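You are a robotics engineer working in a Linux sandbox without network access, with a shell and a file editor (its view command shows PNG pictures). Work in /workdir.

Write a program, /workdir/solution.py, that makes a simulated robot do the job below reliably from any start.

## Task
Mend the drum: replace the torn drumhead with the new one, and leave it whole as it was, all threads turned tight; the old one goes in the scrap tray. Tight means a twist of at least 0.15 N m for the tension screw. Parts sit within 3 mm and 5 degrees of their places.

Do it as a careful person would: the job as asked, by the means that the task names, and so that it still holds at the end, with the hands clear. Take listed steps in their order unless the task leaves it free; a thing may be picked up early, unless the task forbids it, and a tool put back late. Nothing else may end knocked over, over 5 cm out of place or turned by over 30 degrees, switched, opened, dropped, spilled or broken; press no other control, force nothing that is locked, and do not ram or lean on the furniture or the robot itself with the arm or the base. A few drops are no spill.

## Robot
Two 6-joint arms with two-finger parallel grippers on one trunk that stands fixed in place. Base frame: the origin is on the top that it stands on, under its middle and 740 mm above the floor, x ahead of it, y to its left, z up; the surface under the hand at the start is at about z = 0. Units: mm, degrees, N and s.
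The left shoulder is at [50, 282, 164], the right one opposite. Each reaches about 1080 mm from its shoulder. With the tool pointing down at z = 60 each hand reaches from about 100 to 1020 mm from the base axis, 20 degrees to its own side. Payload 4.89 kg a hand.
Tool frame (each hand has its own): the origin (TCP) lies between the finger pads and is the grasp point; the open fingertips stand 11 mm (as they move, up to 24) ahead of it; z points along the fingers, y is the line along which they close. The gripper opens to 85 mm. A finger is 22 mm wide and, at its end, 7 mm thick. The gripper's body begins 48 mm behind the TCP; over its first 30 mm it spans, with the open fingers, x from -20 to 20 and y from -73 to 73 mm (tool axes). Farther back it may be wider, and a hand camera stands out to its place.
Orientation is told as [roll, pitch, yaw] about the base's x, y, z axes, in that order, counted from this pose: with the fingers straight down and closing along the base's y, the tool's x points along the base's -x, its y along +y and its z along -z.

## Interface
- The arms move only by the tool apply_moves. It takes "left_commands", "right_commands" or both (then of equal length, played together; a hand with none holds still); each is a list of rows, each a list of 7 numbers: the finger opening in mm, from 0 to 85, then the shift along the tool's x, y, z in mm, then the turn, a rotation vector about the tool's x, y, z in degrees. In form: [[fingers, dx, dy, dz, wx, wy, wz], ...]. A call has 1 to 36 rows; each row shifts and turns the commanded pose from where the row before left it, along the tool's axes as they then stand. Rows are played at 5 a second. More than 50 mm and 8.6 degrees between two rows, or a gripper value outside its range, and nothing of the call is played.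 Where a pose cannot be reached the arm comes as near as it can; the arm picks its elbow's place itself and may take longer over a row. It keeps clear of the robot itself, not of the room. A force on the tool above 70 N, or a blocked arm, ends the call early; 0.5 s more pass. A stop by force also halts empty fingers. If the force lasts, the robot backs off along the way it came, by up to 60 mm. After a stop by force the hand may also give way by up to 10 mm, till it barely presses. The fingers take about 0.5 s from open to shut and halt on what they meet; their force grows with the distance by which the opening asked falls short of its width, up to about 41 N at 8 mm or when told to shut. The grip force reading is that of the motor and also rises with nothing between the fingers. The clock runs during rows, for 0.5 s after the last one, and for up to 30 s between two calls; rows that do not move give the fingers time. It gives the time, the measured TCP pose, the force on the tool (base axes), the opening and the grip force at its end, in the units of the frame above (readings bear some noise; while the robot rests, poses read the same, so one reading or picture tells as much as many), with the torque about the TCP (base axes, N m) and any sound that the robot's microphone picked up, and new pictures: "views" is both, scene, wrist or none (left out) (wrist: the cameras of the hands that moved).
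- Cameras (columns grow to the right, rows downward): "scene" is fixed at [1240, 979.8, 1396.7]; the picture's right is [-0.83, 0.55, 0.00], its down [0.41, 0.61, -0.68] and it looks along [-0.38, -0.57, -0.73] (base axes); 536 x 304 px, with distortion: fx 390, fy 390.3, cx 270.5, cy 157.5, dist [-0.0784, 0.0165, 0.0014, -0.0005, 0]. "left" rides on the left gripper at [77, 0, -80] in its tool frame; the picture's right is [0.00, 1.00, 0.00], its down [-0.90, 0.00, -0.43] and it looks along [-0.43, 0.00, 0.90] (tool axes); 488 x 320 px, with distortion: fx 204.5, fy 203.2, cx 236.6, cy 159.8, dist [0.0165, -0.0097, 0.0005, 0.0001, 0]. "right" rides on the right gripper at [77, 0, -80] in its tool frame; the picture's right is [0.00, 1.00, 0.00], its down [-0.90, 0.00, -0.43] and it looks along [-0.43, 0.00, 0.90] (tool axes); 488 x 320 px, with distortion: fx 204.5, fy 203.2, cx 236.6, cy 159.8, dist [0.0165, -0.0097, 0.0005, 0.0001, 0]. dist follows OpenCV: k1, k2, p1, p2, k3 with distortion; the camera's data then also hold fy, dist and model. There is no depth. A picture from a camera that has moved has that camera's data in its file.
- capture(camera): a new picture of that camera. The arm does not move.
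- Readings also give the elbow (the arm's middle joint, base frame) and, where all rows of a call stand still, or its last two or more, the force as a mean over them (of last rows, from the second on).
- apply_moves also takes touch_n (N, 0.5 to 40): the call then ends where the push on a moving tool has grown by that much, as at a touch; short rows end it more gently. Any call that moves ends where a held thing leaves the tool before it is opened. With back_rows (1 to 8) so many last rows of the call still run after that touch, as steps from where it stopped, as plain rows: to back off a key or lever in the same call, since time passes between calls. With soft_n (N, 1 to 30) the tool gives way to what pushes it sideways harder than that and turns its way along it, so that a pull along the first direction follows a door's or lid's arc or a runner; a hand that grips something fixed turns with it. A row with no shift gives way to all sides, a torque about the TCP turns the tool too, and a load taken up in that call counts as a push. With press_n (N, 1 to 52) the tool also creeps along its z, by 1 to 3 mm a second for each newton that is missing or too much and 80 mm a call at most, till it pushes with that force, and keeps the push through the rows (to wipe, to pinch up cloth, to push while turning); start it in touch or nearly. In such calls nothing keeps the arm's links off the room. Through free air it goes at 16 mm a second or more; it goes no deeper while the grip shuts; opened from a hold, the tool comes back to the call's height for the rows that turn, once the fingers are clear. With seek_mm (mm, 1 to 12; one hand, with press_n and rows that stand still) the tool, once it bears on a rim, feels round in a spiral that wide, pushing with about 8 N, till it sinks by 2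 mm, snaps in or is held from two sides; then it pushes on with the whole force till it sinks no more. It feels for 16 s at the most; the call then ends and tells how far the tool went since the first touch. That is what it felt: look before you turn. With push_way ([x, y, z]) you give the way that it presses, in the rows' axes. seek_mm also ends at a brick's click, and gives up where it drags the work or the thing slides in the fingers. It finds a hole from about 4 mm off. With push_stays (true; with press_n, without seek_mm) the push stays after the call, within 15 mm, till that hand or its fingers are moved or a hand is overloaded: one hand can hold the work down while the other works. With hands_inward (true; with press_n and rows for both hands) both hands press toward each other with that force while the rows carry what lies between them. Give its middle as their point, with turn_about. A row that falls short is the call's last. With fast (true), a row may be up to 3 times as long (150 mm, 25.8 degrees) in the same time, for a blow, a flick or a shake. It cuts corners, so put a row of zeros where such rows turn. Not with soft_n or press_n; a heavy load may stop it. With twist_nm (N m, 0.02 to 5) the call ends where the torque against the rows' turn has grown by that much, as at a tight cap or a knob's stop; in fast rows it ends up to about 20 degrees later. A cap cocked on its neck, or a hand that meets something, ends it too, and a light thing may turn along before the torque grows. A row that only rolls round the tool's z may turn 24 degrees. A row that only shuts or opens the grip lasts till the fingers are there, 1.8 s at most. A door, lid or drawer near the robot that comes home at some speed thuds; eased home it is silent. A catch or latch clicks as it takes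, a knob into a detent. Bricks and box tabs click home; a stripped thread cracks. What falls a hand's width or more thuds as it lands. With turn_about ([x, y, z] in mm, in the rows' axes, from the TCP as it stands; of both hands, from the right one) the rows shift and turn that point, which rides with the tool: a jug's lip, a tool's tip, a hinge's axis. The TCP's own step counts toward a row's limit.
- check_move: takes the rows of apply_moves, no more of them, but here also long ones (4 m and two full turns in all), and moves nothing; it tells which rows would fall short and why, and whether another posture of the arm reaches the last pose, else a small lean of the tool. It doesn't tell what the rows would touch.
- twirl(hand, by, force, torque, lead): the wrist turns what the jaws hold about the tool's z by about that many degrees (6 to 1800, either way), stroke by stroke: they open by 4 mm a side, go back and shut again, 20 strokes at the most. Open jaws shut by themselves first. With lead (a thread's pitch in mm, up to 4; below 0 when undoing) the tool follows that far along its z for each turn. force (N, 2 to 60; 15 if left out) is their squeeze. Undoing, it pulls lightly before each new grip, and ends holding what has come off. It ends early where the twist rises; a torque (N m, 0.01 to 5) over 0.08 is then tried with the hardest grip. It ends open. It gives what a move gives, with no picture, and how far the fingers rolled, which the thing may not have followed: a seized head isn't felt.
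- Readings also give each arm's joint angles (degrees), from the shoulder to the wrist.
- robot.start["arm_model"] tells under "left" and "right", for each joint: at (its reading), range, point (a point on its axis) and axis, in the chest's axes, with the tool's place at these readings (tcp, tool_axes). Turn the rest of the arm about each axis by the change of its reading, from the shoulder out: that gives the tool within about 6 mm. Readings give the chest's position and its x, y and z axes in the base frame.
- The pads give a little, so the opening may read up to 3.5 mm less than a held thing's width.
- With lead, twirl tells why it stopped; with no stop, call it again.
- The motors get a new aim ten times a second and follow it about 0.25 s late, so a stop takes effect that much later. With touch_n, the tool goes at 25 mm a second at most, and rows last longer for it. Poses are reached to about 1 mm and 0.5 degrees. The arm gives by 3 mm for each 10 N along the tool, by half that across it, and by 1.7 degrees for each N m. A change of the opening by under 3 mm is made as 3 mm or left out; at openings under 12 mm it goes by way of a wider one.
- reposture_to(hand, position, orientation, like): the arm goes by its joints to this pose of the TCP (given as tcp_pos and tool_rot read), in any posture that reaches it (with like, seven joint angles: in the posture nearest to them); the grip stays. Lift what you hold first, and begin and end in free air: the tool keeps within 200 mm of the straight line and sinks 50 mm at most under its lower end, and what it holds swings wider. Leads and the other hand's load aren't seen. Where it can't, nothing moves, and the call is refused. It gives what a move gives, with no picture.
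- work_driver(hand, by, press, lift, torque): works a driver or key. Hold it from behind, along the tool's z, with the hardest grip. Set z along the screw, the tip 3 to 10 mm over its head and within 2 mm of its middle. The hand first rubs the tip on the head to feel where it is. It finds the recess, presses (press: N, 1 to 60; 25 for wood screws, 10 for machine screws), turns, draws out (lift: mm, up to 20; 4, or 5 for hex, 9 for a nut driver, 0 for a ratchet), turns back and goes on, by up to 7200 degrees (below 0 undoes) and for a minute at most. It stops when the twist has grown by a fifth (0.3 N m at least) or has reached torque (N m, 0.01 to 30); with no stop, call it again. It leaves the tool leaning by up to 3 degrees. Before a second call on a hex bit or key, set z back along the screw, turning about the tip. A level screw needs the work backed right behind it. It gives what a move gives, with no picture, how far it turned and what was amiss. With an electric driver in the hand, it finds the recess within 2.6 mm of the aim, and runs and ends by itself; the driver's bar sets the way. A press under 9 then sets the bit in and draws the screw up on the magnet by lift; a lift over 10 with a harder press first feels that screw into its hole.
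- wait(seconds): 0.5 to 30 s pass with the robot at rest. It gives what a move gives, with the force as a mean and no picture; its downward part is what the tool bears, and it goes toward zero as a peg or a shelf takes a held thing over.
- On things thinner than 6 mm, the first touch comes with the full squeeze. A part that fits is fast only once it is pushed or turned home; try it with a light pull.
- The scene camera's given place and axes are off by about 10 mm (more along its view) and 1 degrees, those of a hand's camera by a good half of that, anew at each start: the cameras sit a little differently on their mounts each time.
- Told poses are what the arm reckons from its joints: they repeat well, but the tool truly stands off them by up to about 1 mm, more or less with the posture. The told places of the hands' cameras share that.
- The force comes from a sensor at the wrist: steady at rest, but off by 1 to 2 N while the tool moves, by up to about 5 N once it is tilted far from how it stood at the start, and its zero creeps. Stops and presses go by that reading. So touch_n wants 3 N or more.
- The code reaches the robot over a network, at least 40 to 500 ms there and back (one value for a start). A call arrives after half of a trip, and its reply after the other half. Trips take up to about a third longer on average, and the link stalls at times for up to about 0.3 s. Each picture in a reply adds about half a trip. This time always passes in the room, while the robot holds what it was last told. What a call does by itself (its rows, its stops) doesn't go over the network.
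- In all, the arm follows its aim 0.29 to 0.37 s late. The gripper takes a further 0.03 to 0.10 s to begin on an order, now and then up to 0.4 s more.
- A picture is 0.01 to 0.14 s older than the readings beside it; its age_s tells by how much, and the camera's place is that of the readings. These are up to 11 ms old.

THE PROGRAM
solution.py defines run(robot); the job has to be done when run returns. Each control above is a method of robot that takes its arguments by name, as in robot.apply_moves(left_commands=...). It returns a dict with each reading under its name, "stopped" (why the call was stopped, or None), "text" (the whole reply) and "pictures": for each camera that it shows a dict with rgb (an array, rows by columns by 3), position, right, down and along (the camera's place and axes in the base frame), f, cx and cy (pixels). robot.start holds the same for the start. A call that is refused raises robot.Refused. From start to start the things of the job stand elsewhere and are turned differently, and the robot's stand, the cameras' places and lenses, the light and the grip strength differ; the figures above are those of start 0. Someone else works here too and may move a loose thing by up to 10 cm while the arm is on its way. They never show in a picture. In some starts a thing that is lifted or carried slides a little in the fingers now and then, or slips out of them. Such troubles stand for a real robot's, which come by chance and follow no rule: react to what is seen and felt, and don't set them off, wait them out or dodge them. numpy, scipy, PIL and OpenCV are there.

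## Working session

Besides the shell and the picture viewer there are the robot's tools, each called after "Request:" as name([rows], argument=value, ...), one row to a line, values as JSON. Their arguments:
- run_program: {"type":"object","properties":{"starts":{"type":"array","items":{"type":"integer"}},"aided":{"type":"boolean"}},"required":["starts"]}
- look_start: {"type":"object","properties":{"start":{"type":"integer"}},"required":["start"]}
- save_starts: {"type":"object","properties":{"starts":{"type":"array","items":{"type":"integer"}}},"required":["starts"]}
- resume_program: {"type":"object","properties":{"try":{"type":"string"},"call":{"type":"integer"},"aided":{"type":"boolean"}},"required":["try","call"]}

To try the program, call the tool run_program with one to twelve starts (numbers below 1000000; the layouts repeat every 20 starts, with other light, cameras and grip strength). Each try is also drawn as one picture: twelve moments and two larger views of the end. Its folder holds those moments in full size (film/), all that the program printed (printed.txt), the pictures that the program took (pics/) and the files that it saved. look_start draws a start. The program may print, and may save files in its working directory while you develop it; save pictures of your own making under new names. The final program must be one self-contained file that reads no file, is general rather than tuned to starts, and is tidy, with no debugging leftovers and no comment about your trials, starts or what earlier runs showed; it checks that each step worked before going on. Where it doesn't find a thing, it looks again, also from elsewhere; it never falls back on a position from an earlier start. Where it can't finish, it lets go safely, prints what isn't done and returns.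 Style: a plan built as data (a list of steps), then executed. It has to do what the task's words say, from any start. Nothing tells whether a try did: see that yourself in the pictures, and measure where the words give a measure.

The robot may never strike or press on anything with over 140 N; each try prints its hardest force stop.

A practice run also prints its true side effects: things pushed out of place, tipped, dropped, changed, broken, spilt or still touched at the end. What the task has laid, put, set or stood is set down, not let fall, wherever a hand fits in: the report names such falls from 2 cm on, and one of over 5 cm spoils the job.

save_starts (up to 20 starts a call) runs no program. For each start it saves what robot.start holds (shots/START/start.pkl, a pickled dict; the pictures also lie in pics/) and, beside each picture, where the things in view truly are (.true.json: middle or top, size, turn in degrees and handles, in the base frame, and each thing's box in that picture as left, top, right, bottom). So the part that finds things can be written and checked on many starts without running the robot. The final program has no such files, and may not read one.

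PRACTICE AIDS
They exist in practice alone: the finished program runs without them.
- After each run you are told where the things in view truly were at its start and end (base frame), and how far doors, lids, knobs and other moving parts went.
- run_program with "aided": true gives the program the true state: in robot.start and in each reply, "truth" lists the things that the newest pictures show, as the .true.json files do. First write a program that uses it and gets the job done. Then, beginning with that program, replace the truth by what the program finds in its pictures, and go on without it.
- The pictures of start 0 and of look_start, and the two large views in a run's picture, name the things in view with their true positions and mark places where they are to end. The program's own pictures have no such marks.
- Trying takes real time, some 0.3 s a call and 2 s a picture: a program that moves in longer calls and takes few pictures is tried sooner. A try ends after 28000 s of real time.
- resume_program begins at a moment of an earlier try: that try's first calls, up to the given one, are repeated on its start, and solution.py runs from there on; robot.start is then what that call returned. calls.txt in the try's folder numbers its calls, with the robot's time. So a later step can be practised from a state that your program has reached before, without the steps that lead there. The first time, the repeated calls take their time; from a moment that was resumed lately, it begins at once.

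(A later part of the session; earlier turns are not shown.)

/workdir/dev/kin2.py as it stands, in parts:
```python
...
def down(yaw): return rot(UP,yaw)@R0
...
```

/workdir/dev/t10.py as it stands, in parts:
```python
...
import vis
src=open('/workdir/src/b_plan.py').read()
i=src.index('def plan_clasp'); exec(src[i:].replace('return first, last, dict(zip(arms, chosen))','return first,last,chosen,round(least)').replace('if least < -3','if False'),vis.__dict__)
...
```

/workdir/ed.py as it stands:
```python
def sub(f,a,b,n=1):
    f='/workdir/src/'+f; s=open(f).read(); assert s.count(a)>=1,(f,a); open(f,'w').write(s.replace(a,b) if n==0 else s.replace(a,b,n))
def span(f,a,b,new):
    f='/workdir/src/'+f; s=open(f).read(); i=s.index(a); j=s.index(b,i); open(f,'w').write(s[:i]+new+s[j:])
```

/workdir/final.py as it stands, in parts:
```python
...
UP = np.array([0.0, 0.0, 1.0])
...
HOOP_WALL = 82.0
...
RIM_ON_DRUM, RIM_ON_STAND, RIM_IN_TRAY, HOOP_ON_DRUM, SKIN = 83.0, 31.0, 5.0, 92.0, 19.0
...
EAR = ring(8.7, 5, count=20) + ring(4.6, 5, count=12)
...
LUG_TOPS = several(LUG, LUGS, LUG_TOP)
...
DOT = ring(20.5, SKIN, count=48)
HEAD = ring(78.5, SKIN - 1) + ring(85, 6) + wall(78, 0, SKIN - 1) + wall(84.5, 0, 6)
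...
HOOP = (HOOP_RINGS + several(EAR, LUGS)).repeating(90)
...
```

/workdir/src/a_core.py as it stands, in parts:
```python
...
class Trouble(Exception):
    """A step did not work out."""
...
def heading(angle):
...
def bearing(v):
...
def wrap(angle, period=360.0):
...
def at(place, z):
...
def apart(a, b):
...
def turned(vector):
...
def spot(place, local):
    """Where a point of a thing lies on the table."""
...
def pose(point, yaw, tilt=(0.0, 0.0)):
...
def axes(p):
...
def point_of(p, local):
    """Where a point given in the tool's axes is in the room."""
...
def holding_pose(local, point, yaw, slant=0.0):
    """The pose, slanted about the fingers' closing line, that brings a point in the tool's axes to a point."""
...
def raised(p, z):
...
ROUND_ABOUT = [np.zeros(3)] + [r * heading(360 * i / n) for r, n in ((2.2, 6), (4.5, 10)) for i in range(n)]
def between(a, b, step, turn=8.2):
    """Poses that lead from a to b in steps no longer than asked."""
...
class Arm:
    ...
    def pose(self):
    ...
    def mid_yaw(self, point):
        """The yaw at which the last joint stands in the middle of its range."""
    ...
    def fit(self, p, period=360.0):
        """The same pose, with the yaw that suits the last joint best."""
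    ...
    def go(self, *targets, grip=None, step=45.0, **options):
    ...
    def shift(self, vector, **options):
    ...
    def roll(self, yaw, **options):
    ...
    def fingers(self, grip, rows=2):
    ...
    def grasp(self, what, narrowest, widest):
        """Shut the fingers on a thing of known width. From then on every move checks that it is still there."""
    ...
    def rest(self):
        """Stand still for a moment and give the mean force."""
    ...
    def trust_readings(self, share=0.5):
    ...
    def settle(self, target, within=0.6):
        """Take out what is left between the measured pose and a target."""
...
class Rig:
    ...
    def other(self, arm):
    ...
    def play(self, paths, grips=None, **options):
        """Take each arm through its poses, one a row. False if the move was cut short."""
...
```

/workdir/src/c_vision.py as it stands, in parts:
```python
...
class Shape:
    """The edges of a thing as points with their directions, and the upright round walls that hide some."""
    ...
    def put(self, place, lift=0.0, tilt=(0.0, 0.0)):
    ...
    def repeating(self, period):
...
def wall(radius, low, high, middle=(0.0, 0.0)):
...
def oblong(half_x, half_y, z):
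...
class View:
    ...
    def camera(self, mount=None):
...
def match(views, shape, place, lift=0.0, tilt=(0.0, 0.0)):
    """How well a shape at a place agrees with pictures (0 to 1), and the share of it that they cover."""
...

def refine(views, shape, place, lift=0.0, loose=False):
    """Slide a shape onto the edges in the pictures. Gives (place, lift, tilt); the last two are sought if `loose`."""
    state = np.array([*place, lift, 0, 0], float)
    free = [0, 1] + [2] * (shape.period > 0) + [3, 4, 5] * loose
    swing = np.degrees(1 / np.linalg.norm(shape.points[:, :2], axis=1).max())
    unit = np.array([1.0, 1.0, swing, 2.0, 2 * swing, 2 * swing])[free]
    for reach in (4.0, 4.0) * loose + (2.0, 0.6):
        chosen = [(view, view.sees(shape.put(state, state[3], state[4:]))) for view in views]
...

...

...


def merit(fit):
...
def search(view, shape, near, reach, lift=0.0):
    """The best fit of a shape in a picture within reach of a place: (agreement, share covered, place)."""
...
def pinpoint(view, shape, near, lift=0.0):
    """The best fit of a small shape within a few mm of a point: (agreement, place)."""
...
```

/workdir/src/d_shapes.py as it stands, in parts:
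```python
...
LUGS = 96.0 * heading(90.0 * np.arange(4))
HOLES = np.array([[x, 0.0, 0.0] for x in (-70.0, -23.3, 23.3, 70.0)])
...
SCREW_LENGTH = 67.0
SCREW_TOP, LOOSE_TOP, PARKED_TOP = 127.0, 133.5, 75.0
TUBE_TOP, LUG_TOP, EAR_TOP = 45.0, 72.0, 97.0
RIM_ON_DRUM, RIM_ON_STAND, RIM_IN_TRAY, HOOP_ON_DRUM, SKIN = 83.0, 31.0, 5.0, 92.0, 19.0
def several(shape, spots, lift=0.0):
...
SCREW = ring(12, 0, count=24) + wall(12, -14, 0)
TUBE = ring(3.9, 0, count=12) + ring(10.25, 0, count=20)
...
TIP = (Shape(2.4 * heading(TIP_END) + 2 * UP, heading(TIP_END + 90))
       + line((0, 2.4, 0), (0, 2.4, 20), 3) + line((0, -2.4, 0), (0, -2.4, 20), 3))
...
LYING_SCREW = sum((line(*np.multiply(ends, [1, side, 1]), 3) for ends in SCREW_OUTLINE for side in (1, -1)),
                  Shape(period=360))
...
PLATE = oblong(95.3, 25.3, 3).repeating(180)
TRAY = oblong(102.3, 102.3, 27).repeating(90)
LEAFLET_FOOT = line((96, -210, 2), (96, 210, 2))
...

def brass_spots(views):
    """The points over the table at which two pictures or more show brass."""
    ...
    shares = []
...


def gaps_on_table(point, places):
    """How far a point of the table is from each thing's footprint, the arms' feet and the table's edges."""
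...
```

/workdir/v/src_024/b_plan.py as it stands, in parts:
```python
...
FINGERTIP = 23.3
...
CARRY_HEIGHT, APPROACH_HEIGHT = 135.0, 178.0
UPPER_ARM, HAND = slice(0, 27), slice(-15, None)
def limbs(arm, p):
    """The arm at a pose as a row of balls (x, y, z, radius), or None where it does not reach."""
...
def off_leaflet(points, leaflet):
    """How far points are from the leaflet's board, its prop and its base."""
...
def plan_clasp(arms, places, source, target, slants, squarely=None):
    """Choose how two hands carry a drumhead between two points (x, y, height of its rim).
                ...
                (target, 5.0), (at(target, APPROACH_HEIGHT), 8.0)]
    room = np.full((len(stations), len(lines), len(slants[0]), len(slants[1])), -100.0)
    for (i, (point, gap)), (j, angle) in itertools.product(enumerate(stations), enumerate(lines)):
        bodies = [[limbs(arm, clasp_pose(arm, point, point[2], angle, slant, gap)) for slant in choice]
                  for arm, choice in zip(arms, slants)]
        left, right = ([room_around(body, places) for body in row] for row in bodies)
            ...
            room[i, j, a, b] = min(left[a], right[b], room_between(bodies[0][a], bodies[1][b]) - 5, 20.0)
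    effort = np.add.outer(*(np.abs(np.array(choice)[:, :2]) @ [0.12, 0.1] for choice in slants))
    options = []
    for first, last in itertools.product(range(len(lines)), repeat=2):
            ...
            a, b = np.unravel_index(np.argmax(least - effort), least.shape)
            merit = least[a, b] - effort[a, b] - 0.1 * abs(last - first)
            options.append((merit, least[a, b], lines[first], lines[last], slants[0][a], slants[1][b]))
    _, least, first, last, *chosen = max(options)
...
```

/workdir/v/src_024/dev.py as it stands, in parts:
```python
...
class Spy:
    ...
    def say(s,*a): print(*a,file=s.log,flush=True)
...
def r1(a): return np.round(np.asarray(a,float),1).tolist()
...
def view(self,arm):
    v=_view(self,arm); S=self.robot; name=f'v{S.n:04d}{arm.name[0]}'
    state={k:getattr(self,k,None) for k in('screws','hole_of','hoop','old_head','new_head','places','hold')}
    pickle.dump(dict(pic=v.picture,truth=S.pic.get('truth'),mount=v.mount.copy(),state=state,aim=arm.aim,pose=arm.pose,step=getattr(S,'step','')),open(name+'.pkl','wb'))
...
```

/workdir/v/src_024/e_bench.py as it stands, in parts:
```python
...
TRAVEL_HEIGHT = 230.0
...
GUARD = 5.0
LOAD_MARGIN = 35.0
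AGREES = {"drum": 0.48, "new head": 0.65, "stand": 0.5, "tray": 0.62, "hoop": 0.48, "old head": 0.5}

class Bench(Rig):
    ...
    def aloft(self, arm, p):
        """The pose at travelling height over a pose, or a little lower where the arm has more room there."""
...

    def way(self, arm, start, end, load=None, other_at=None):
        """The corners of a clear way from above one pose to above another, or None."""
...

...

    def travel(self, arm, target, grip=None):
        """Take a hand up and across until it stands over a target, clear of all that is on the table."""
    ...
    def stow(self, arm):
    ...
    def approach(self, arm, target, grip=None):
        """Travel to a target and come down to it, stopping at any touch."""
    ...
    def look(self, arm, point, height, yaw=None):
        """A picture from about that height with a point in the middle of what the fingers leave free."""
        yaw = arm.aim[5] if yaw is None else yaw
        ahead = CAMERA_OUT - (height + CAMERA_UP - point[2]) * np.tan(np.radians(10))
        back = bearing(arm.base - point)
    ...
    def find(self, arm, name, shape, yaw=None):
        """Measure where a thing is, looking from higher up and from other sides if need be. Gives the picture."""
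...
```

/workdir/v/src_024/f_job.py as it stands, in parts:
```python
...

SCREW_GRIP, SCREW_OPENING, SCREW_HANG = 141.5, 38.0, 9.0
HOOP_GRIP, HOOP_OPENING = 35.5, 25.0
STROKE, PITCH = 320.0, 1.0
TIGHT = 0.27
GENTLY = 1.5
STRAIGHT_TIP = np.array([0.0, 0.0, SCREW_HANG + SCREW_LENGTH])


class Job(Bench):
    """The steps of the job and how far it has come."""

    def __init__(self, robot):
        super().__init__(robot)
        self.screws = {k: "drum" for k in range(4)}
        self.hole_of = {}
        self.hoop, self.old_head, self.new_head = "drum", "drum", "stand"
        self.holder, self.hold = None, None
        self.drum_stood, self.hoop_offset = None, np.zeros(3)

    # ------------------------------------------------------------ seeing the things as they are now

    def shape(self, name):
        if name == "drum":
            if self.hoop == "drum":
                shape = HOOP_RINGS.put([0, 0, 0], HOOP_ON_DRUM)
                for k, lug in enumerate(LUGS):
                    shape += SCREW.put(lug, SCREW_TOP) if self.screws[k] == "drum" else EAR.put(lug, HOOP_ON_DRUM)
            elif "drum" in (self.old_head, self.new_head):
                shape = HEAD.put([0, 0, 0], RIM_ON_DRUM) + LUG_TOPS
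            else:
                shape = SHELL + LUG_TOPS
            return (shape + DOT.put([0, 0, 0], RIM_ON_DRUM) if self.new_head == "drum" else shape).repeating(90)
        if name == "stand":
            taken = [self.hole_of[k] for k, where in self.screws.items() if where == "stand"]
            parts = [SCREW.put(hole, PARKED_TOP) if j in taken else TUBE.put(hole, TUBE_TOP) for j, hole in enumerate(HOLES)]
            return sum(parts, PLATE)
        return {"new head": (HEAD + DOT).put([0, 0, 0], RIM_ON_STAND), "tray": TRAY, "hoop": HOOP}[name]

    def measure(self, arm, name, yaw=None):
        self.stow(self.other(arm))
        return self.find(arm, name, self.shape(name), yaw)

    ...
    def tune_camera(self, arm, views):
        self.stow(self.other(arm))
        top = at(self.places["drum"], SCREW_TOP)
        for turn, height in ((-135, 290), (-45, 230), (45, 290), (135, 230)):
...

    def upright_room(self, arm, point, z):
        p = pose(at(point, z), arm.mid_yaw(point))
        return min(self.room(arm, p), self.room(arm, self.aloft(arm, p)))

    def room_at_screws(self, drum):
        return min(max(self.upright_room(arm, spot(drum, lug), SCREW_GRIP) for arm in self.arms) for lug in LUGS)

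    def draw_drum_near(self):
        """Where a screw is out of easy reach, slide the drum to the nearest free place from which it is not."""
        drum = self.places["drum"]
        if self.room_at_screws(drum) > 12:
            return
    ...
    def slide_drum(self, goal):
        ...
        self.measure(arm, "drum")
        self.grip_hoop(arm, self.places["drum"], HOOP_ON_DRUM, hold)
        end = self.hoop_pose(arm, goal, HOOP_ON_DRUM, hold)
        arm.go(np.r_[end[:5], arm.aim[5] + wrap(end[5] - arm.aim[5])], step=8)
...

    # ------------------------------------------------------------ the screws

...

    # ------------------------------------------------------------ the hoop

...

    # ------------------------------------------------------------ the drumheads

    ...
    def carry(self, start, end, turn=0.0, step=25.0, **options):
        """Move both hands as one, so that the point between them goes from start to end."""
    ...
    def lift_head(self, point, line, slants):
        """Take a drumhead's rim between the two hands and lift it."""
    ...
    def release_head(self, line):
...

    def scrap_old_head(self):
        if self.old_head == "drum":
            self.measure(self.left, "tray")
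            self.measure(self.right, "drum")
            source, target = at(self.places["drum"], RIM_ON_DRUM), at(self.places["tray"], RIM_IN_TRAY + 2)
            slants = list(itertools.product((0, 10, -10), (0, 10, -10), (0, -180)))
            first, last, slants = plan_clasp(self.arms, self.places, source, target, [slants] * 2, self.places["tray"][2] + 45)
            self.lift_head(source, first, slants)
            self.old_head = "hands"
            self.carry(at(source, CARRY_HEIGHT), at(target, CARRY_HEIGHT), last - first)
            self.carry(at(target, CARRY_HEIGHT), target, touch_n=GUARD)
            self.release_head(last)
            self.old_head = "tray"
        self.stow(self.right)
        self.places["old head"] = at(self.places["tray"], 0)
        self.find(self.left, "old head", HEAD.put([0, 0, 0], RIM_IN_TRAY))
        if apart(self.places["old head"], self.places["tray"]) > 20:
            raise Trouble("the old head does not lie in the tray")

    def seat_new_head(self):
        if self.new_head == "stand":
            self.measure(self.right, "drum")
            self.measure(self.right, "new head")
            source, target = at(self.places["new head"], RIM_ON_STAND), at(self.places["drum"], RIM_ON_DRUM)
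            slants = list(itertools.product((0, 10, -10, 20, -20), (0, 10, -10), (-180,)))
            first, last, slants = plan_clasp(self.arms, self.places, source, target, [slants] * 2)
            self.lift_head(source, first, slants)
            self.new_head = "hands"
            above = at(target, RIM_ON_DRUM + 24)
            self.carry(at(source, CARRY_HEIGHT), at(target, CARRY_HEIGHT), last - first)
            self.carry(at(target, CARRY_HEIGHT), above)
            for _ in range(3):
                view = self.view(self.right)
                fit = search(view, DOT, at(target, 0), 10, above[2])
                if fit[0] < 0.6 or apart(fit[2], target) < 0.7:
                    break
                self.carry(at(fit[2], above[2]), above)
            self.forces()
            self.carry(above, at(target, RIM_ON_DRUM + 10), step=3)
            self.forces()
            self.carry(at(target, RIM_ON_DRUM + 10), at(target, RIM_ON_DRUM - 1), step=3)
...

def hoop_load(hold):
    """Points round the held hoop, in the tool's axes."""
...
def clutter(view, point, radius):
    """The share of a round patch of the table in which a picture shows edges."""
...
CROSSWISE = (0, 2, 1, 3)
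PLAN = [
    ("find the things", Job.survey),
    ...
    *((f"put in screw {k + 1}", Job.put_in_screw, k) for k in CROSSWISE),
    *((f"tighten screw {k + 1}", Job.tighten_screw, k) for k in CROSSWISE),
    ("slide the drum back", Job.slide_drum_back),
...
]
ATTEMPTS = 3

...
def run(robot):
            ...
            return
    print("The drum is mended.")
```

```bash
cd /workdir; python - <<'E'
from ed import *
sub('c_vision.py','''def refine(views, shape, place, lift=0.0, loose=False):
    """Slide a shape onto the edges in the pictures. Gives (place, lift, tilt); the last two are sought if `loose`."""''','''def refine(views, shape, place, lift=0.0, free_lift=False, free_tilt=False):
    """Slide a shape onto the edges in the pictures. Gives its place, its lift and its tilt."""''')
sub('c_vision.py','+ [3, 4, 5] * loose','+ [3] * free_lift + [4, 5] * free_tilt')
sub('c_vision.py','(4.0, 4.0) * loose +','(4.0, 4.0) * free_tilt +')

span('f_job.py','SCREW_GRIP, SCREW_OPENING','    # ------------------------------------------------------------ seeing the','''SCREW_GRIP, SCREW_OPENING, SCREW_HANG = 141.5, 38.0, 9.0
HOOP_GRIP, HOOP_OPENING = 35.5, 25.0
STROKE, PITCH = 320.0, 1.0
TIGHT = 0.27
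GENTLY = 1.5
HEAD_IN_HAND = np.array([0.0, 0.0, SCREW_HANG + 7])
LYING_SLOPE, PICKING_SLANT = 11.0, 45.0


def hanging_tip(lean):
    """Where the tip of a screw is, in the tool's axes, that hangs in the fingers at an angle."""
    return HEAD_IN_HAND + turned([0, lean, 0]) @ [0, 0, SCREW_LENGTH - 7]


def lean_of(tip):
    lean = np.degrees(np.arctan2(tip[0], tip[2] - HEAD_IN_HAND[2]))
    return lean if abs(lean) > 4 else 0.0


def tip_pose(tip, point, yaw):
    """The pose in which the held screw stands upright with its tip at a point."""
    return holding_pose(tip, point, yaw, -lean_of(tip))


class Job(Bench):
    """The steps of the job and how far it has come.

    Each part is at a named place, in a "hand", or "astray": out of the hand and not yet seen again.
    """

    def __init__(self, robot):
        super().__init__(robot)
        self.screws = dict.fromkeys(range(4), "drum")
        self.tops = dict.fromkeys(range(4), SCREW_TOP)
        self.hole_of = {}
        self.hoop, self.old_head, self.new_head = "drum", "drum", "stand"
        self.holder, self.hold, self.tip = None, None, None
        self.drum_stood, self.hoop_offset = None, np.zeros(3)

''')
sub('f_job.py','shape += SCREW.put(lug, SCREW_TOP) if','shape += SCREW.put(lug, self.tops[k]) if')
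sub('f_job.py','''            taken = [self.hole_of[k] for k, where in self.screws.items() if where == "stand"]
            parts = [SCREW.put(hole, PARKED_TOP) if j in taken else TUBE.put(hole, TUBE_TOP) for j, hole in enumerate(HOLES)]
            return sum(parts, PLATE)
''','''            free = self.free_holes()
            return PLATE + several(TUBE, HOLES[free], TUBE_TOP) + several(SCREW, np.delete(HOLES, free, 0), PARKED_TOP)
''')
span('f_job.py','    # ------------------------------------------------------------ the screws','    # ------------------------------------------------------------ the hoop','''    # ------------------------------------------------------------ handling a screw

    def lug(self, k):
        return spot(self.places["drum"], LUGS[k])

    def hole(self, j):
        return spot(self.places["stand"], HOLES[j])

    def free_holes(self):
        taken = [self.hole_of[k] for k, where in self.screws.items() if where == "stand"]
        return [j for j in range(4) if j not in taken]

    def choose_hand_and_hole(self, k):
        """The hand and the stand's hole for a screw, such that the screws still in the drum are served too."""
        waiting = [k] + [n for n, where in self.screws.items() if where == "drum" and n != k]
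        at_lug = {(arm, n): self.upright_room(arm, self.lug(n), SCREW_GRIP) for arm in self.arms for n in range(4)}
        at_hole = {(arm, j): self.upright_room(arm, self.hole(j), PARKED_TOP) for arm in self.arms for j in range(4)}

        def room(arm, n, j):
            return min(at_lug[arm, n], at_hole[arm, j], 30.0 if arm is self.left else 29.0)

        def rooms(holes):
            return sorted(max(room(arm, n, j) for arm in self.arms) for n, j in zip(waiting, holes))

        hole = max(itertools.permutations(self.free_holes(), len(waiting)), key=rooms)[0]
        return max(self.arms, key=lambda arm: room(arm, k, hole)), hole

    def hole_pose(self, arm, j, z, tip):
        """A screw's tip at a height over a hole: fingers closing along the row, the camera away from the drum."""
        towards_drum = bearing(self.places["drum"] - self.places["stand"])
        yaw = towards_drum + wrap(self.places["stand"][2] + 90 - towards_drum, 180)
        choices = [arm.fit(tip_pose(tip, at(self.hole(j), z), yaw + turn)) for turn in (0, 180)]
        return max(choices, key=lambda p: min(self.room(arm, p), 5.0))

    def grip_screw(self, arm):
        arm.grasp("screw", 21.5, 27.0)

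    def over_screw(self, arm, k, way):
        """Bring the open fingers round a screw on the drum, ready to undo it (way 1) or do it up (way -1)."""
        view = self.measure(arm, "drum")
        point = screw_head(view, self.lug(k), self.tops[k], 8 if self.tops[k] >= LOOSE_TOP else 3)
        point = self.lug(k) if point is None else point
        start = pose(at(point, SCREW_GRIP), arm.mid_yaw(point) - way * STROKE / 2)
        self.approach(arm, start, SCREW_OPENING)
        return start

    def turn(self, arm, k, by, step=23.5, **options):
        """Turn a gripped screw, following its thread. False if it was stopped."""
        begin = arm.aim
        end = begin + [0, 0, by / 360 * PITCH, 0, 0, by]
        whole = self.play({arm: between(begin, end, 45.0, step)}, **options)
        self.tops[k] += (arm.aim[5] - begin[5]) / 360 * PITCH
        return whole

    def regrip(self, arm, start):
        """Let go of the screw and roll back for another stroke. Gives the force on the free hand."""
        arm.fingers(SCREW_OPENING)
        arm.go(np.r_[start[:5], arm.aim[5]])
        arm.roll(start[5])
        arm.settle(start, 1.2)
        unloaded = arm.force
        self.grip_screw(arm)
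        return unloaded

    def holds_fast(self, arm, unloaded):
        """Pull at the gripped screw until it follows or resists. If the thread holds it, go back down."""
        aim, height = arm.aim, arm.pose[2]
        for pull in np.arange(3.0, 9.0, 1.2):
            self.play({arm: [raised(aim, aim[2] + pull)] * 4})
            if (unloaded - arm.force)[2] > 2.2:
                arm.go(aim)
                return True
            if arm.pose[2] > height + 2.5:
                break
        return False

    def touch_down(self, arm, point, z):
        """Bring the held screw's tip over a point and lower it towards z. Gives how far short it stops."""
        above = tip_pose(self.tip, at(point, point_of(arm.aim, self.tip)[2]), arm.aim[5])
        arm.settle(above, 0.5)
        arm.go(tip_pose(self.tip, at(point, z - 3), above[5]), step=GENTLY, touch_n=3.5)
        return point_of(arm.pose, self.tip)[2] - z

    def feel_in(self, arm, hole, z, slack):
        """Lower the held screw through a hole until its tip is about at z. Gives how far off the hole was found."""
        for offset in ROUND_ABOUT:
            if self.touch_down(arm, hole + offset, z) < slack:
                return offset
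            arm.shift([0, 0, 4])
        self.tip = None
        raise Trouble("the screw does not find its hole")

    def find_tip(self, arm):
        """Where the held screw's tip is in the tool's axes, as seen against the drumhead; None if it is not seen."""
        self.stow(self.other(arm))
        self.travel(arm, arm.fit(pose(at(self.places["drum"], TRAVEL_HEIGHT) + 20 * heading(arm.aim[5]), arm.aim[5])))
        view, now = self.view(arm), arm.pose
        fits = []
        for lean in (0, -8, 8, -16, 16):
            guess = point_of(now, hanging_tip(lean))
            agreement, seen = pinpoint(view, TIP.put([0, 0, now[5]]), guess, guess[2])
            fits.append((agreement - 0.006 * abs(lean), (at(seen, guess[2]) - now[:3]) @ axes(now)))
        agreement, tip = max(fits, key=lambda fit: fit[0])
        return tip if agreement > 0.5 else None

    # ------------------------------------------------------------ taking screws out

    def take_out_screw(self, k):
        """Bring a screw to the stand from wherever it is."""
        moves = {"drum": self.unscrew, "hand": self.park_screw, "astray": self.look_for_screw}
        for _ in range(8):
            if self.screws[k] == "stand":
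                return
            moves[self.screws[k]](k)
        raise Trouble("the screw does not stay in the stand")

    def unscrew(self, k):
        arm, self.hole_of[k] = self.choose_hand_and_hole(k)
        start = self.over_screw(arm, k, 1)
        unloaded = arm.force
        self.grip_screw(arm)
        for stroke in range(16):
            if self.tops[k] > LOOSE_TOP - 0.5 and not self.holds_fast(arm, unloaded):
                break
            if stroke:
                unloaded = self.regrip(arm, start)
            self.turn(arm, k, STROKE)
        else:
            raise Trouble("the screw does not come out")
        self.holder, self.screws[k], self.tip = arm, "hand", hanging_tip(0)
        if not arm.shift([0, 0, 45], touch_n=GUARD):
            raise Trouble("the screw catches in the hoop")

    def park_screw(self, k):
        """Stand the held screw in its hole. One that hangs in an unknown way is laid down to be taken afresh."""
        arm, j = self.holder, self.hole_of[k]
        if self.tip is None:
            self.tip = self.find_tip(arm)
        if self.tip is None:
            self.lay_screw_down(arm)
        else:
            self.measure(arm, "stand", self.hole_pose(arm, j, TUBE_TOP, self.tip)[5])
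            self.approach(arm, self.hole_pose(arm, j, TUBE_TOP + 14, self.tip))
            self.feel_in(arm, self.hole(j), PARKED_TOP - SCREW_LENGTH, 26)
        arm.fingers(SCREW_OPENING)
        self.screws[k] = "astray"

    def look_for_screw(self, k):
        """See whether a screw stands in the stand or in the drum; else find where it lies and pick it up."""
        view = self.measure(self.holder, "stand")
        for j in self.free_holes():
            if screw_head(view, self.hole(j), PARKED_TOP, 5) is not None:
                self.screws[k], self.hole_of[k] = "stand", j
                return
        view = self.measure(self.holder, "drum")
        if screw_head(view, self.lug(k), LOOSE_TOP, 8) is not None:
            self.screws[k], self.tops[k] = "drum", LOOSE_TOP
        else:
            self.pick_up_screw(k, *self.find_lying_screw())

    # ------------------------------------------------------------ a screw that has fallen over

    def find_lying_screw(self):
        """The middle of a lying screw's head, and the direction of its tip."""
        views = []
        middle = (self.places["drum"] + self.places["stand"]) / 2
        for offsets in (((0, 70), (-90, -70), (0, -70)), ((-90, 250), (60, 250)), ((-90, -250), (60, -250))):
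            for offset in offsets:
                point = at(middle[:2] + offset, 0)
                views.append(self.look(self.nearest_hand(point), point, 380, 180 * len(views) - 90))
            spots = [p for p in brass_spots(views) if off_leaflet(p[None], self.places["leaflet"])[0] > 10]
            fits = [(max((search(view, LYING_SCREW, at(p, 0), 12, p[2]) for view in views), key=merit), p[2]) for p in spots]
            for (_, _, place), z in sorted(fits, key=lambda fit: -merit(fit[0]))[:2]:
                arm = self.nearest_hand(place)
                close = [self.look(arm, at(place, z), max(TRAVEL_HEIGHT, z + 150), place[2] + turn) for turn in (90, -90)]
                place = max((search(view, LYING_SCREW, place, 12, z) for view in close), key=merit)[2]
                place, z, _ = refine(close, LYING_SCREW, place, z, free_lift=True)
                if match(close, LYING_SCREW, place, z)[0] > AGREES["lying screw"]:
                    return at(place, z), place[2]
        raise Trouble("the fallen screw was not found")

    def nearest_hand(self, point):
        arm = max(self.arms, key=lambda arm: min(self.upright_room(arm, point, TRAVEL_HEIGHT), 20.0) - 0.01 * apart(point, arm.base))
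        self.stow(self.other(arm))
        return arm

    def picking_room(self, arm, head, way, slant):
        """The room that a hand has at a lying screw, slanted towards its tip, and the pose for that."""
        p = arm.fit(holding_pose(HEAD_IN_HAND, head, way + 180, slant))
        return min(self.room(arm, p), self.room(arm, self.aloft(arm, p)), room_over_table(limbs(arm, p), self.places)), p

    def pick_up_screw(self, k, head, way):
        """Take a lying screw by its head: where it lies free, with a slanted hand that can stand it up."""
        lies_flat = head[2] < 20 and min(gaps_on_table(head + 30 * heading(way), self.places).values()) > 20
        arm, self.hole_of[k] = self.choose_hand_and_hole(k)
        room, p = self.picking_room(arm, head, way, PICKING_SLANT)
        tip = hanging_tip(90 - LYING_SLOPE - PICKING_SLANT) if lies_flat and room > 5 else None
        if tip is None:
            choices = itertools.product((arm, self.other(arm)), (0, 180), (0, 20, -20))
            options = [(*self.picking_room(hand, head, way + turn, slant), hand) for hand, turn, slant in choices]
            _, p, arm = max(options, key=lambda option: min(option[0], 8.0))
        self.stow(self.other(arm))
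        self.approach(arm, raised(p, p[2] + 10), SCREW_OPENING)
        if not arm.go(raised(p, p[2] - 4), step=GENTLY, touch_n=4):
            arm.shift([0, 0, 1])
        self.grip_screw(arm)
        self.holder, self.screws[k], self.tip = arm, "hand", tip
        arm.shift([0, 0, 30], step=10)

    def lay_screw_down(self, arm):
        """Lower the held screw onto the bare table, turned so that a slanted hand has room at it."""
        points = [np.array([x, y, 14.0]) for x in np.arange(300, 660, 30) for y in np.arange(-480, 500, 30)]
        points = [point for point in points if min(gaps_on_table(point, self.places).values()) > 65]
        for point in sorted(points, key=lambda point: apart(point, self.places["stand"])):
            for way in range(0, 360, 45):
                upright, p = self.picking_room(arm, point, way, 0)
                if min(upright, *(self.picking_room(arm, point, way + turn, PICKING_SLANT)[0] for turn in (0, 25, -25))) > 12:
                    self.approach(arm, raised(p, SCREW_HANG + SCREW_LENGTH + 10))
                    arm.go(p, step=GENTLY, touch_n=4)
                    return
        raise Trouble("there is no free place for the screw")

    # ------------------------------------------------------------ putting screws in

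    def put_in_screw(self, k):
        self.take_out_screw(k)
        j = self.hole_of[k]

        def room(arm):
            return min(self.upright_room(arm, self.lug(k), SCREW_GRIP), self.upright_room(arm, self.hole(j), PARKED_TOP), 30.0)

        arm, straight = max(self.arms, key=room), hanging_tip(0)
        self.measure(arm, "stand", self.hole_pose(arm, j, TUBE_TOP, straight)[5])
        self.holder, self.screws[k], self.tip = arm, "astray", None
        self.approach(arm, self.hole_pose(arm, j, PARKED_TOP - SCREW_LENGTH, straight), SCREW_OPENING)
        self.grip_screw(arm)
        self.screws[k] = "hand"
        arm.shift([0, 0, 45], step=10)
        self.start_screw(arm, k)

    def find_shell(self, arm):
        """The place of the shell under the hoop: by its screws, or else by how the hoop was laid on it."""
        view = self.measure(arm, "drum")
        shell = self.places["drum"] + self.hoop_offset
        heads = [SCREW.put(LUGS[k], self.tops[k]) for k, where in self.screws.items() if where == "drum"]
        return refine([view], sum(heads, Shape(period=90)), shell)[0] if len(heads) > 1 else shell

    def start_screw(self, arm, k):
        """Bring the held screw through its ear into its lug, and turn it in by one turn."""
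        self.tip = self.find_tip(arm)
        if self.tip is None or lean_of(self.tip):
            raise Trouble("the screw hangs askew in the fingers")
        lug = spot(self.find_shell(arm), LUGS[k])
        yaw = arm.mid_yaw(lug) + STROKE / 2
        self.approach(arm, tip_pose(self.tip, at(self.lug(k), EAR_TOP + 14), yaw - 60))
        unloaded = arm.rest()
        lug += self.feel_in(arm, self.lug(k), LUG_TOP + 14, 4)
        through_ear = arm.aim
        if not any(self.try_thread(arm, lug + offset, yaw - 60, unloaded) for offset in ROUND_ABOUT[:7]):
            arm.go(through_ear, step=3)
            self.tip = None
            raise Trouble("the screw does not find its thread")
        self.screws[k], self.tops[k] = "drum", LOOSE_TOP
        unloaded = self.regrip(arm, pose(at(point_of(arm.pose, self.tip), SCREW_GRIP), yaw))
        self.turn(arm, k, -STROKE, twist_nm=0.1)
        if not self.holds_fast(arm, unloaded):
            self.screws[k], self.tip = "hand", None
            raise Trouble("the screw has not taken the thread")
        arm.fingers(SCREW_OPENING)

    def try_thread(self, arm, point, yaw, unloaded):
        """Set the held screw down at a point, turn it backwards to seat it, then forwards. True if it has caught."""
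        arm.go(raised(arm.aim, LUG_TOP + 6 + self.tip[2]))
        if not arm.go(tip_pose(self.tip, at(point, LUG_TOP + 6), yaw), step=1.0, touch_n=3):
            return False
        if self.touch_down(arm, point, LOOSE_TOP - SCREW_LENGTH - 2) < -2:
            return False
        for turn in (25, 50, 0):
            arm.go(tip_pose(self.tip, point_of(arm.aim, self.tip), yaw + turn), press_n=4)
            arm.trust_readings(1.0)
        return self.holds_fast(arm, unloaded)

    def run_screw_down(self, k, step=23.5, twist=0.1):
        """Turn a screw in until it bears on the hoop. Gives the hand, and the pose at which its strokes begin."""
        arm = max(self.arms, key=lambda arm: min(self.upright_room(arm, self.lug(k), SCREW_GRIP), 30.0))
        start = self.over_screw(arm, k, -1)
        self.grip_screw(arm)
        for _ in range(10):
            if not self.turn(arm, k, -STROKE, step, twist_nm=twist):
                arm.fingers(SCREW_OPENING)
                return arm, start
            self.regrip(arm, start)
        raise Trouble("the screw turns without going down")

    def tighten_screw(self, k):
        arm, start = self.run_screw_down(k, 12.0, 0.08)
        arm.roll(start[5])
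        arm.rest()
        unloaded = arm.twist
        self.grip_screw(arm)
        for _ in range(40):
            self.turn(arm, k, -2.5 if arm.twist - unloaded > 0.06 else -4.0)
            if arm.twist - unloaded > TIGHT:
                return arm.fingers(SCREW_OPENING)
        raise Trouble("the screw does not get tight")

''')
sub('d_shapes.py','def brass_spots','''def screw_head(view, near, top, within):
    """The middle of an upright screw's head close to a point, or None if the picture shows none."""
    agreement, place = pinpoint(view, SCREW, near, top)
    return place if agreement > 0.6 and apart(place, near) < within else None


def brass_spots''')
open('src/d_shapes.py','a').write('''

def room_over_table(body, places):
    """The least gap between a hand that is low over the table and the things that stand on it."""
    if body is None:
        return -100.0
    heights = {"drum": LOOSE_TOP, "stand": PARKED_TOP, "new head": RIM_ON_STAND + SKIN, "tray": TRAY_TOP}
    return min(np.hypot(max(gap, 0), max(ball[2] - heights[name], 0)) - ball[3]
               for ball in body[HAND] for name, gap in gaps_on_table(ball, places).items() if name in heights)
''')
sub('d_shapes.py','TUBE_TOP, LUG_TOP, EAR_TOP = 45.0, 72.0, 97.0','TUBE_TOP, LUG_TOP, EAR_TOP, TRAY_TOP = 45.0, 72.0, 97.0, 27.0')
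sub('d_shapes.py','oblong(102.3, 102.3, 27)','oblong(102.3, 102.3, TRAY_TOP)')
sub('e_bench.py','"old head": 0.5}','"old head": 0.5,\n          "lying screw": 0.52}')
sub('f_job.py','''    *((f"tighten screw''','''    *((f"run screw {k + 1} down", Job.run_screw_down, k) for k in CROSSWISE),
    *((f"tighten screw''')
E
```

```text
(no output)
```

```bash
cd /workdir; python - <<'E'
from ed import *
span('f_job.py','    # ------------------------------------------------------------ the hoop','    # ------------------------------------------------------------ the drumheads','''    # ------------------------------------------------------------ the hoop

    def hoop_pose(self, arm, hold, place, z, tilt=(0.0, 0.0)):
        """The pose in which the fingers straddle the hoop's wall midway between two ears."""
        out = place[2] + hold[0]
        point = at(place, z) + turned([*tilt, 0]) @ (HOOP_WALL * heading(out) + HOOP_GRIP * UP)
        return arm.fit(pose(point, out + hold[1], tilt))

    def hoop_room(self, arm, hold, *stations):
        """The room that a hand has for carrying the hoop from one station (place, height) to another."""
        poses = [self.hoop_pose(arm, hold, *station) for station in stations]
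        room = min(self.room(arm, q, hoop_load(hold)) for p in poses for q in np.linspace(p, self.aloft(arm, p), 5))
        return room if room < 0 or self.way(arm, *poses, hoop_load(hold)) else 0.0

    def choose_hoop_hold(self, *stations):
        """The hand and the hold (where on the hoop, the tool's yaw from there) with most room, and that room."""
        holds = itertools.product(self.arms, itertools.product((45, 135, 225, 315), (90, -90)))
        choices = [(arm, hold, min(self.hoop_room(arm, hold, *stations), 25.0)) for arm, hold in holds]
        return max(choices, key=lambda choice: choice[2])

    def grip_hoop(self, arm, hold, *station):
        self.stow(self.other(arm))
        self.approach(arm, self.hoop_pose(arm, hold, *station), HOOP_OPENING)
        arm.grasp("hoop", 1.5, 8.0)

    def lift_hoop(self, arm, hold, *station):
        self.grip_hoop(arm, hold, *station)
        arm.load = hoop_load(hold)
        self.holder, self.hold, self.hoop = arm, hold, "hand"
        arm.shift([0, 0, 30], step=5)

    def lower_hoop(self, arm, z):
        """Lower the held hoop until it rests. Gives how much higher than z that is."""
        arm.go(raised(arm.aim, z + HOOP_GRIP - 5), step=GENTLY, touch_n=5)
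        return arm.pose[2] - z - HOOP_GRIP

    def free_patch(self, station):
        """A patch of the table for the hoop that looks bare, with a hand and a hold that bring it there."""
        source = station[0]
        points = [np.array([x, y, 0.0]) for x in np.arange(200, 640, 15) for y in np.arange(-600, 600, 15)]
        gaps = np.array([min(*gaps_on_table(point, self.places).values(), 130) for point in points])
        cramped = [max(0, *(290 - apart(point, arm.base) for arm in self.arms)) for point in points]
        costs = 0.2 * np.array(cramped) + 0.01 * np.array([apart(point, source) for point in points]) - gaps
        tried, seen = [], []
        for index in np.argsort(costs):
            point = points[index]
            if gaps[index] < 100 or any(apart(point, other) < 25 for other in tried):
                continue
            tried.append(point)
            for turn in (0, -45, 45, -90, 90):
                place = at(point, source[2] + turn)
                arm, hold, room = self.choose_hoop_hold(station, (place, 0.0))
                if room > 6:
                    seen.append((clutter(self.look(arm, point, 260), point, 100), place, arm, hold))
                    break
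            if len(seen) > 2 or seen and seen[-1][0] < 0.004:
                break
        if not seen:
            raise Trouble("there is no free place for the hoop")
        return min(seen, key=lambda option: option[0])[1:]

    def lay_hoop_aside(self):
        """Bring the hoop to a free patch of the table from wherever it is."""
        if self.hoop == "drum":
            self.patch, arm, hold = self.free_patch((self.places["drum"], HOOP_ON_DRUM))
            self.measure(arm, "drum")
            self.lift_hoop(arm, hold, self.places["drum"], HOOP_ON_DRUM)
        elif self.hoop == "astray":
            station = self.locate("hoop", HOOP, at(self.places["drum"], LUG_TOP - 5))
            if station[1] < 4 and np.abs(station[2]).max() < 3:
                self.hoop = "table"
            else:
                self.patch, arm, hold = self.free_patch(station)
                self.lift_hoop(arm, hold, *station)
        if self.hoop == "hand":
            arm = self.holder
            self.approach(arm, self.hoop_pose(arm, self.hold, self.patch, 20.0))
            self.lower_hoop(arm, 0.0)
            arm.fingers(HOOP_OPENING)
            self.hoop, self.places["hoop"] = "astray", self.patch
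            self.measure(arm, "hoop")
            self.hoop = "table"

    def check_hold(self, arm):
        """See from the ear under the camera how the hoop has turned in the fingers."""
        view, now = self.view(arm), arm.pose
        out = now[5] - self.hold[1]
        place = at(now[:3] - HOOP_WALL * heading(out), out - self.hold[0])
        ear = min((spot(place, lug) for lug in LUGS), key=lambda point: apart(point, view.camera()[0]))
        agreement, seen = pinpoint(view, EAR, ear, now[2] - HOOP_GRIP - 1)
        if agreement < 0.4 or abs(apart(seen, place) - apart(ear, place)) > 4:
            raise Trouble("the hoop hangs askew in the fingers")
        self.hold = self.hold[0] - wrap(bearing(seen - place) - bearing(ear - place)), self.hold[1]

    def put_hoop_back(self):
        self.lay_hoop_aside()
        arm, hold, _ = self.choose_hoop_hold((self.places["hoop"], 0.0), (self.places["drum"], HOOP_ON_DRUM))
        view = self.measure(arm, "drum")
        head = self.places["drum"]
        shell = refine([view], (LUG_TOPS + wall(85, RIM_ON_DRUM, HOOP_ON_DRUM + 9)).repeating(90), head)[0]
        goal = at(shell + 0.3 * (head - shell), shell[2])
        self.measure(arm, "hoop")
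        self.patch = self.places["hoop"]
        self.lift_hoop(arm, hold, self.patch, 0.0)
        self.travel(arm, self.hoop_pose(arm, hold, goal, HOOP_ON_DRUM))
        self.check_hold(arm)
        above = self.hoop_pose(arm, self.hold, goal, HOOP_ON_DRUM + 24)
        self.approach(arm, above)
        for offset in ROUND_ABOUT[:7]:
            arm.go(above + np.r_[offset, 0, 0, 0])
            if -4 < self.lower_hoop(arm, HOOP_ON_DRUM) < 6:
                break
            arm.go(raised(arm.aim, above[2]))
        else:
            raise Trouble("the hoop does not go down over the head")
        arm.fingers(HOOP_OPENING)
        self.hoop, self.places["hoop"] = "astray", goal
        self.find(arm, "hoop", HOOP.put([0, 0, 0], HOOP_ON_DRUM) + DOT.put([0, 0, 0], RIM_ON_DRUM))
        if max(apart(spot(self.places["hoop"], lug), spot(shell, lug)) for lug in LUGS) > 3:
            raise Trouble("the hoop's ears are not over the lugs")
        self.hoop, self.places["drum"], self.hoop_offset = "drum", self.places["hoop"], shell - self.places["hoop"]

''')
sub('f_job.py','''        self.grip_hoop(arm, self.places["drum"], HOOP_ON_DRUM, hold)
        end = self.hoop_pose(arm, goal, HOOP_ON_DRUM, hold)''','''        self.grip_hoop(arm, hold, self.places["drum"], HOOP_ON_DRUM)
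        end = self.hoop_pose(arm, hold, goal, HOOP_ON_DRUM)''')
sub('f_job.py','''        self.holder, self.hold, self.tip = None, None, None
''','''        self.holder, self.hold, self.tip, self.patch = None, None, None, None
''')
sub('f_job.py','''        self.stow(self.other(arm))
        return self.find(arm, name''','''        return self.find(arm, name''')
span('f_job.py','    def nearest_hand','    def picking_room','')
span('f_job.py','    def upright_room','    def room_at_screws','')
sub('e_bench.py','    def way(self','''    def upright_room(self, arm, point, z):
        p = pose(at(point, z), arm.mid_yaw(point))
        return min(self.room(arm, p), self.room(arm, self.aloft(arm, p)))

    def nearest_hand(self, point):
        def ease(arm):
            return min(self.upright_room(arm, point, TRAVEL_HEIGHT), 20.0) - 0.01 * apart(point, arm.base)

        return max(self.arms, key=ease)

    def way(self''')
sub('e_bench.py','''        yaw = arm.aim[5] if yaw is None else yaw
        ahead =''','''        self.stow(self.other(arm))
        yaw = arm.aim[5] if yaw is None else yaw
        ahead =''')
sub('f_job.py','''        self.stow(self.other(arm))
        top = at(''','''        top = at(''')
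open('src/e_bench.py','a').write('''
    def locate(self, name, shape, lookalike):
        """Find a thing that may lie at any height and askew, though not at the point of something that looks like it.

        Gives its place, lift and tilt.
        """
        def other_thing(place, lift):
            return apart(place, lookalike) < 15 and abs(lift - lookalike[2]) < 16

        arm = self.nearest_hand(self.places[name])
        for height, turn in ((340, 0), (440, 90), (440, 180)):
            view = self.look(arm, at(self.places[name], 50), height, arm.aim[5] + turn)
            fits = [(*search(view, shape, self.places[name], 190, lift), lift) for lift in range(0, 111, 10)]
            place, lift = max(fits, key=lambda fit: merit(fit) * (not other_thing(*fit[2:])))[2:]
            close = [self.look(arm, at(place, lift), lift + 210, arm.mid_yaw(place) + side) for side in (-120, 0, 120)]
            tilts = [(0, 0), *(12 * heading(np.arange(0, 360, 60))[:, :2])]
            lies = [refine(close, shape, place, lift, tilt, True, True) for tilt in tilts]
            lie = max(lies, key=lambda lie: match(close, shape, *lie)[0])
            if match(close, shape, *lie)[0] > AGREES[name] and not other_thing(*lie[:2]):
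                self.places[name] = lie[0]
                return lie
        raise Trouble(f"the {name} was not found")
''')
sub('c_vision.py','def refine(views, shape, place, lift=0.0, free_lift','def refine(views, shape, place, lift=0.0, tilt=(0.0, 0.0), free_lift')
sub('c_vision.py','np.array([*place, lift, 0, 0], float)','np.array([*place, lift, *tilt], float)')

span('f_job.py','    def scrap_old_head','def hoop_load','''    def scrap_old_head(self):
        self.measure(self.left, "tray")
        tray = self.places["tray"]
        if self.old_head == "drum":
            self.measure(self.right, "drum")
            source = at(self.places["drum"], RIM_ON_DRUM)
        else:
            source = at(*self.locate("old head", HEAD, at(self.places["new head"], RIM_ON_STAND))[:2])
        if apart(source, tray) > 20 or source[2] > TRAY_TOP:
            target = at(tray, RIM_IN_TRAY + 2)
            slants = list(itertools.product((0, 10, -10), (0, 10, -10), (0, -180)))
            first, last, slants = plan_clasp(self.arms, self.places, source, target, slants, tray[2] + 45)
            self.old_head, self.places["old head"] = "astray", at(source, 0)
            self.lift_head(source, first, slants)
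            self.places["old head"] = at(tray, 0)
            self.carry(at(source, CARRY_HEIGHT), at(target, CARRY_HEIGHT), last - first)
            self.carry(at(target, CARRY_HEIGHT), target, touch_n=GUARD)
            self.release_head(last)
        self.find(self.left, "old head", HEAD.put([0, 0, 0], RIM_IN_TRAY))
        if apart(self.places["old head"], tray) > 20:
            raise Trouble("the old head does not lie in the tray")
        self.old_head = "tray"

    def seat_new_head(self):
        if self.new_head == "stand":
            self.measure(self.right, "drum")
            self.measure(self.right, "new head")
            source = at(self.places["new head"], RIM_ON_STAND)
        else:
            source = at(*self.locate("loose head", HEAD + DOT, at(self.places["tray"], RIM_IN_TRAY))[:2])
        shell = self.places["drum"]
        target, above = at(shell, RIM_ON_DRUM), at(shell, RIM_ON_DRUM + 24)
        slants = list(itertools.product((0, 10, -10, 20, -20), (0, 10, -10), (-180,)))
        first, last, slants = plan_clasp(self.arms, self.places, source, target, slants)
        self.new_head, self.places["loose head"] = "astray", at(source, 0)
        self.lift_head(source, first, slants)
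        self.places["loose head"] = at(shell, 0)
        self.carry(at(source, CARRY_HEIGHT), at(target, CARRY_HEIGHT), last - first)
        self.carry(at(target, CARRY_HEIGHT), above)
        for _ in range(3):
            agreement, _, seen = search(self.view(self.right), DOT, at(target, 0), 10, above[2])
            if agreement < 0.6 or apart(seen, target) < 0.7:
                break
            self.carry(at(seen, above[2]), above)
        self.carry(above, at(target, RIM_ON_DRUM - 1), step=2)
        self.release_head(last)
        self.find(self.right, "loose head", (HEAD + DOT).put([0, 0, 0], RIM_ON_DRUM))
        if apart(self.places["loose head"], shell) > 3:
            raise Trouble("the new head is not centred on the shell")
        self.new_head = "drum"

    # ------------------------------------------------------------ setbacks and the end

    def clear_hands(self):
        for arm in self.arms:
            self.stow(arm)

    def recover(self):
        """After a setback, bring the hands up. They let go of all but a free part that comes along."""
        for arm in self.arms:
            arm.trust_readings(1.0)
            clear = raised(arm.aim, max(arm.aim[2], TRAVEL_HEIGHT - 30))
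            carries = arm.holds and "hand" in (self.hoop, *self.screws.values())
            if not (carries and arm.go(clear, step=3, touch_n=4)):
                if arm.grip == 0:
                    arm.fingers(arm.opening + 14)
                arm.go(clear, step=20)
        if self.holder and not self.holder.holds:
            self.screws = {k: "astray" if where == "hand" else where for k, where in self.screws.items()}
            if self.hoop == "hand":
                middle = point_of(self.holder.aim, hoop_load(self.hold).mean(axis=0))
                self.hoop, self.places["hoop"] = "astray", at(middle, self.patch[2])

    def give_up(self):
        """Set down whatever is still held, and bring the hands up."""
        self.recover()
        for arm in self.arms:
            if arm.holds:
                arm.go(raised(arm.aim, FINGERTIP + 2), step=3, touch_n=4)
                arm.fingers(arm.opening + 14)
        self.recover()


''')
sub('e_bench.py','"lying screw": 0.52}','"loose head": 0.55, "lying screw": 0.52}')
span('f_job.py','ATTEMPTS = 3','    print("The drum','''ATTEMPTS = 5


def attempt(job, name, action, *arguments):
    """Do one step, trying again after a setback. False if it could not be done."""
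    for count in range(ATTEMPTS):
        try:
            if count:
                job.recover()
            action(job, *arguments)
            return True
        except (Trouble, job.robot.Refused) as trouble:
            print(f"{name}: {trouble}")
    return False


def run(robot):
    job = Job(robot)
    for index, step in enumerate(PLAN):
        if not attempt(job, *step):
            attempt(job, "let go", Job.give_up)
            print("Not done:", "; ".join(name for name, *_ in PLAN[index:]))
            return
''')
sub('b_plan.py','len(slants[0]), len(slants[1]))','len(slants), len(slants))')
sub('b_plan.py','''for slant in choice]
                  for arm, choice in zip(arms, slants)]''','''for slant in slants] for arm in arms]''')
sub('b_plan.py','''    effort = np.add.outer(*(np.abs(np.array(choice)[:, :2]) @ [0.12, 0.1] for choice in slants))
''','''    effort = np.abs(np.array(slants)[:, :2]) @ [0.12, 0.1]
    effort = np.add.outer(effort, effort)
''')
sub('b_plan.py','slants[0][a], slants[1][b]','slants[a], slants[b]')
sub('b_plan.py','- 0.1 * abs(last - first)','- 0.1 * abs(last - first) - 3 * (lines[first] > 150)')
sub('dev.py',"('screws','hole_of',","('screws','tops','tip','patch','hole_of',")
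E
./mk.sh src/dev.py; python -m pyflakes final.py 2>/dev/null; awk 'length>120{print FILENAME": "FNR": "length}' src/[a-z]_*.py; grep -n "STRAIGHT_TIP\|check_.*held\|release_hoop" src/*.py
```

```text
src/c_vision.py: 223: 123
src/f_job.py: 71: 123
src/f_job.py: 88: 133
src/f_job.py: 313: 125
src/f_job.py: 316: 122
src/f_job.py: 326: 121
src/f_job.py: 353: 126
src/f_job.py: 366: 127
```

```bash
cd /workdir; python - <<'E'
from ed import *
sub('e_bench.py','self.places[name], 190, lift)','self.places[name], 0.7 * height, lift)')
E
cat > v/exp_err.py <<'E'

_ft=Job.find_tip; ERR=iter([(2.2,0),(0,-3),(2.8,2),(0,0)]); ERR2=iter([(0,0),(0,0),(0,0),(2.5,-2)])
def ft(self,arm):
    t=_ft(self,arm); e=next(ERR,(0,0)); SPY.say('   tip',r1(t),'err',e); return t+[*e,0]
Job.find_tip=ft
_fs=Job.find_shell
Job.find_shell=lambda self,arm:_fs(self,arm)+[*next(ERR2,(0,0)),0]
PLAN.insert(-2,('again 1',Job.tighten_screw,0))
E
python res.py 024_start34 'put in screw 1' v/exp_err.py
```

```text
call 306
```

Request:
resume_program(try="024_start34", call=306, aided=true)

```text
start 34: the program ran to its end; ended at 1766 s after 552 calls; force stops 0; side effects: none; picture: runs/026_start34/film.png
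truly, at the start (base frame, mm): small drum middle [537.0, -86.0, 50.0], turned 54.0 degrees; new drumhead middle [410.0, -338.0, 40.0], turned 88.0 degrees; drum hoop middle [537.0, -86.0, 102.0], turned 54.0 degrees; tension screw middle [522.0, 9.0, 94.0], turned 54.0 degrees; tension screw middle [442.0, -101.0, 94.0], turned 54.0 degrees; tension screw middle [552.0, -180.0, 94.0], turned 54.0 degrees; tension screw middle [632.0, -70.0, 94.0], turned 54.0 degrees; torn drumhead middle [537.0, -86.0, 92.0], turned 54.0 degrees; scrap tray top [461.0, 266.0, 5.0], turned 92.0 degrees; scrap tray middle [461.0, 266.0, 14.0], turned 92.0 degrees; screw stand middle [453.0, 98.0, 23.0], turned 101.0 degrees; drumhead stand middle [410.0, -338.0, 24.0], turned 88.0 degrees
truly, at the end (base frame, mm): small drum middle [536.0, -82.0, 50.0], turned 48.0 degrees; new drumhead middle [536.0, -82.0, 92.0], turned 93.0 degrees; drum hoop middle [537.0, -81.0, 102.0], turned 48.0 degrees; tension screw middle [531.0, 14.0, 94.0], turned 134.0 degrees; tension screw middle [440.0, -87.0, 94.0], turned 111.0 degrees; tension screw middle [542.0, -177.0, 94.0], turned 73.0 degrees; tension screw middle [632.0, -76.0, 94.0], turned 75.0 degrees; torn drumhead middle [460.0, 270.0, 14.0], turned 52.0 degrees; scrap tray top [461.0, 266.0, 5.0], turned 92.0 degrees; drumhead stand middle [410.0, -338.0, 24.0], turned 88.0 degrees; drum leaflet middle [197.0, -88.0, 133.0], turned 92.0 degrees; scrap tray middle [461.0, 266.0, 14.0], turned 92.0 degrees
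put in screw 2: the screw does not find its thread
put in screw 2: the screw does not find its thread
The drum is mended.
time 1766.3 calls 858 cpu 19
```

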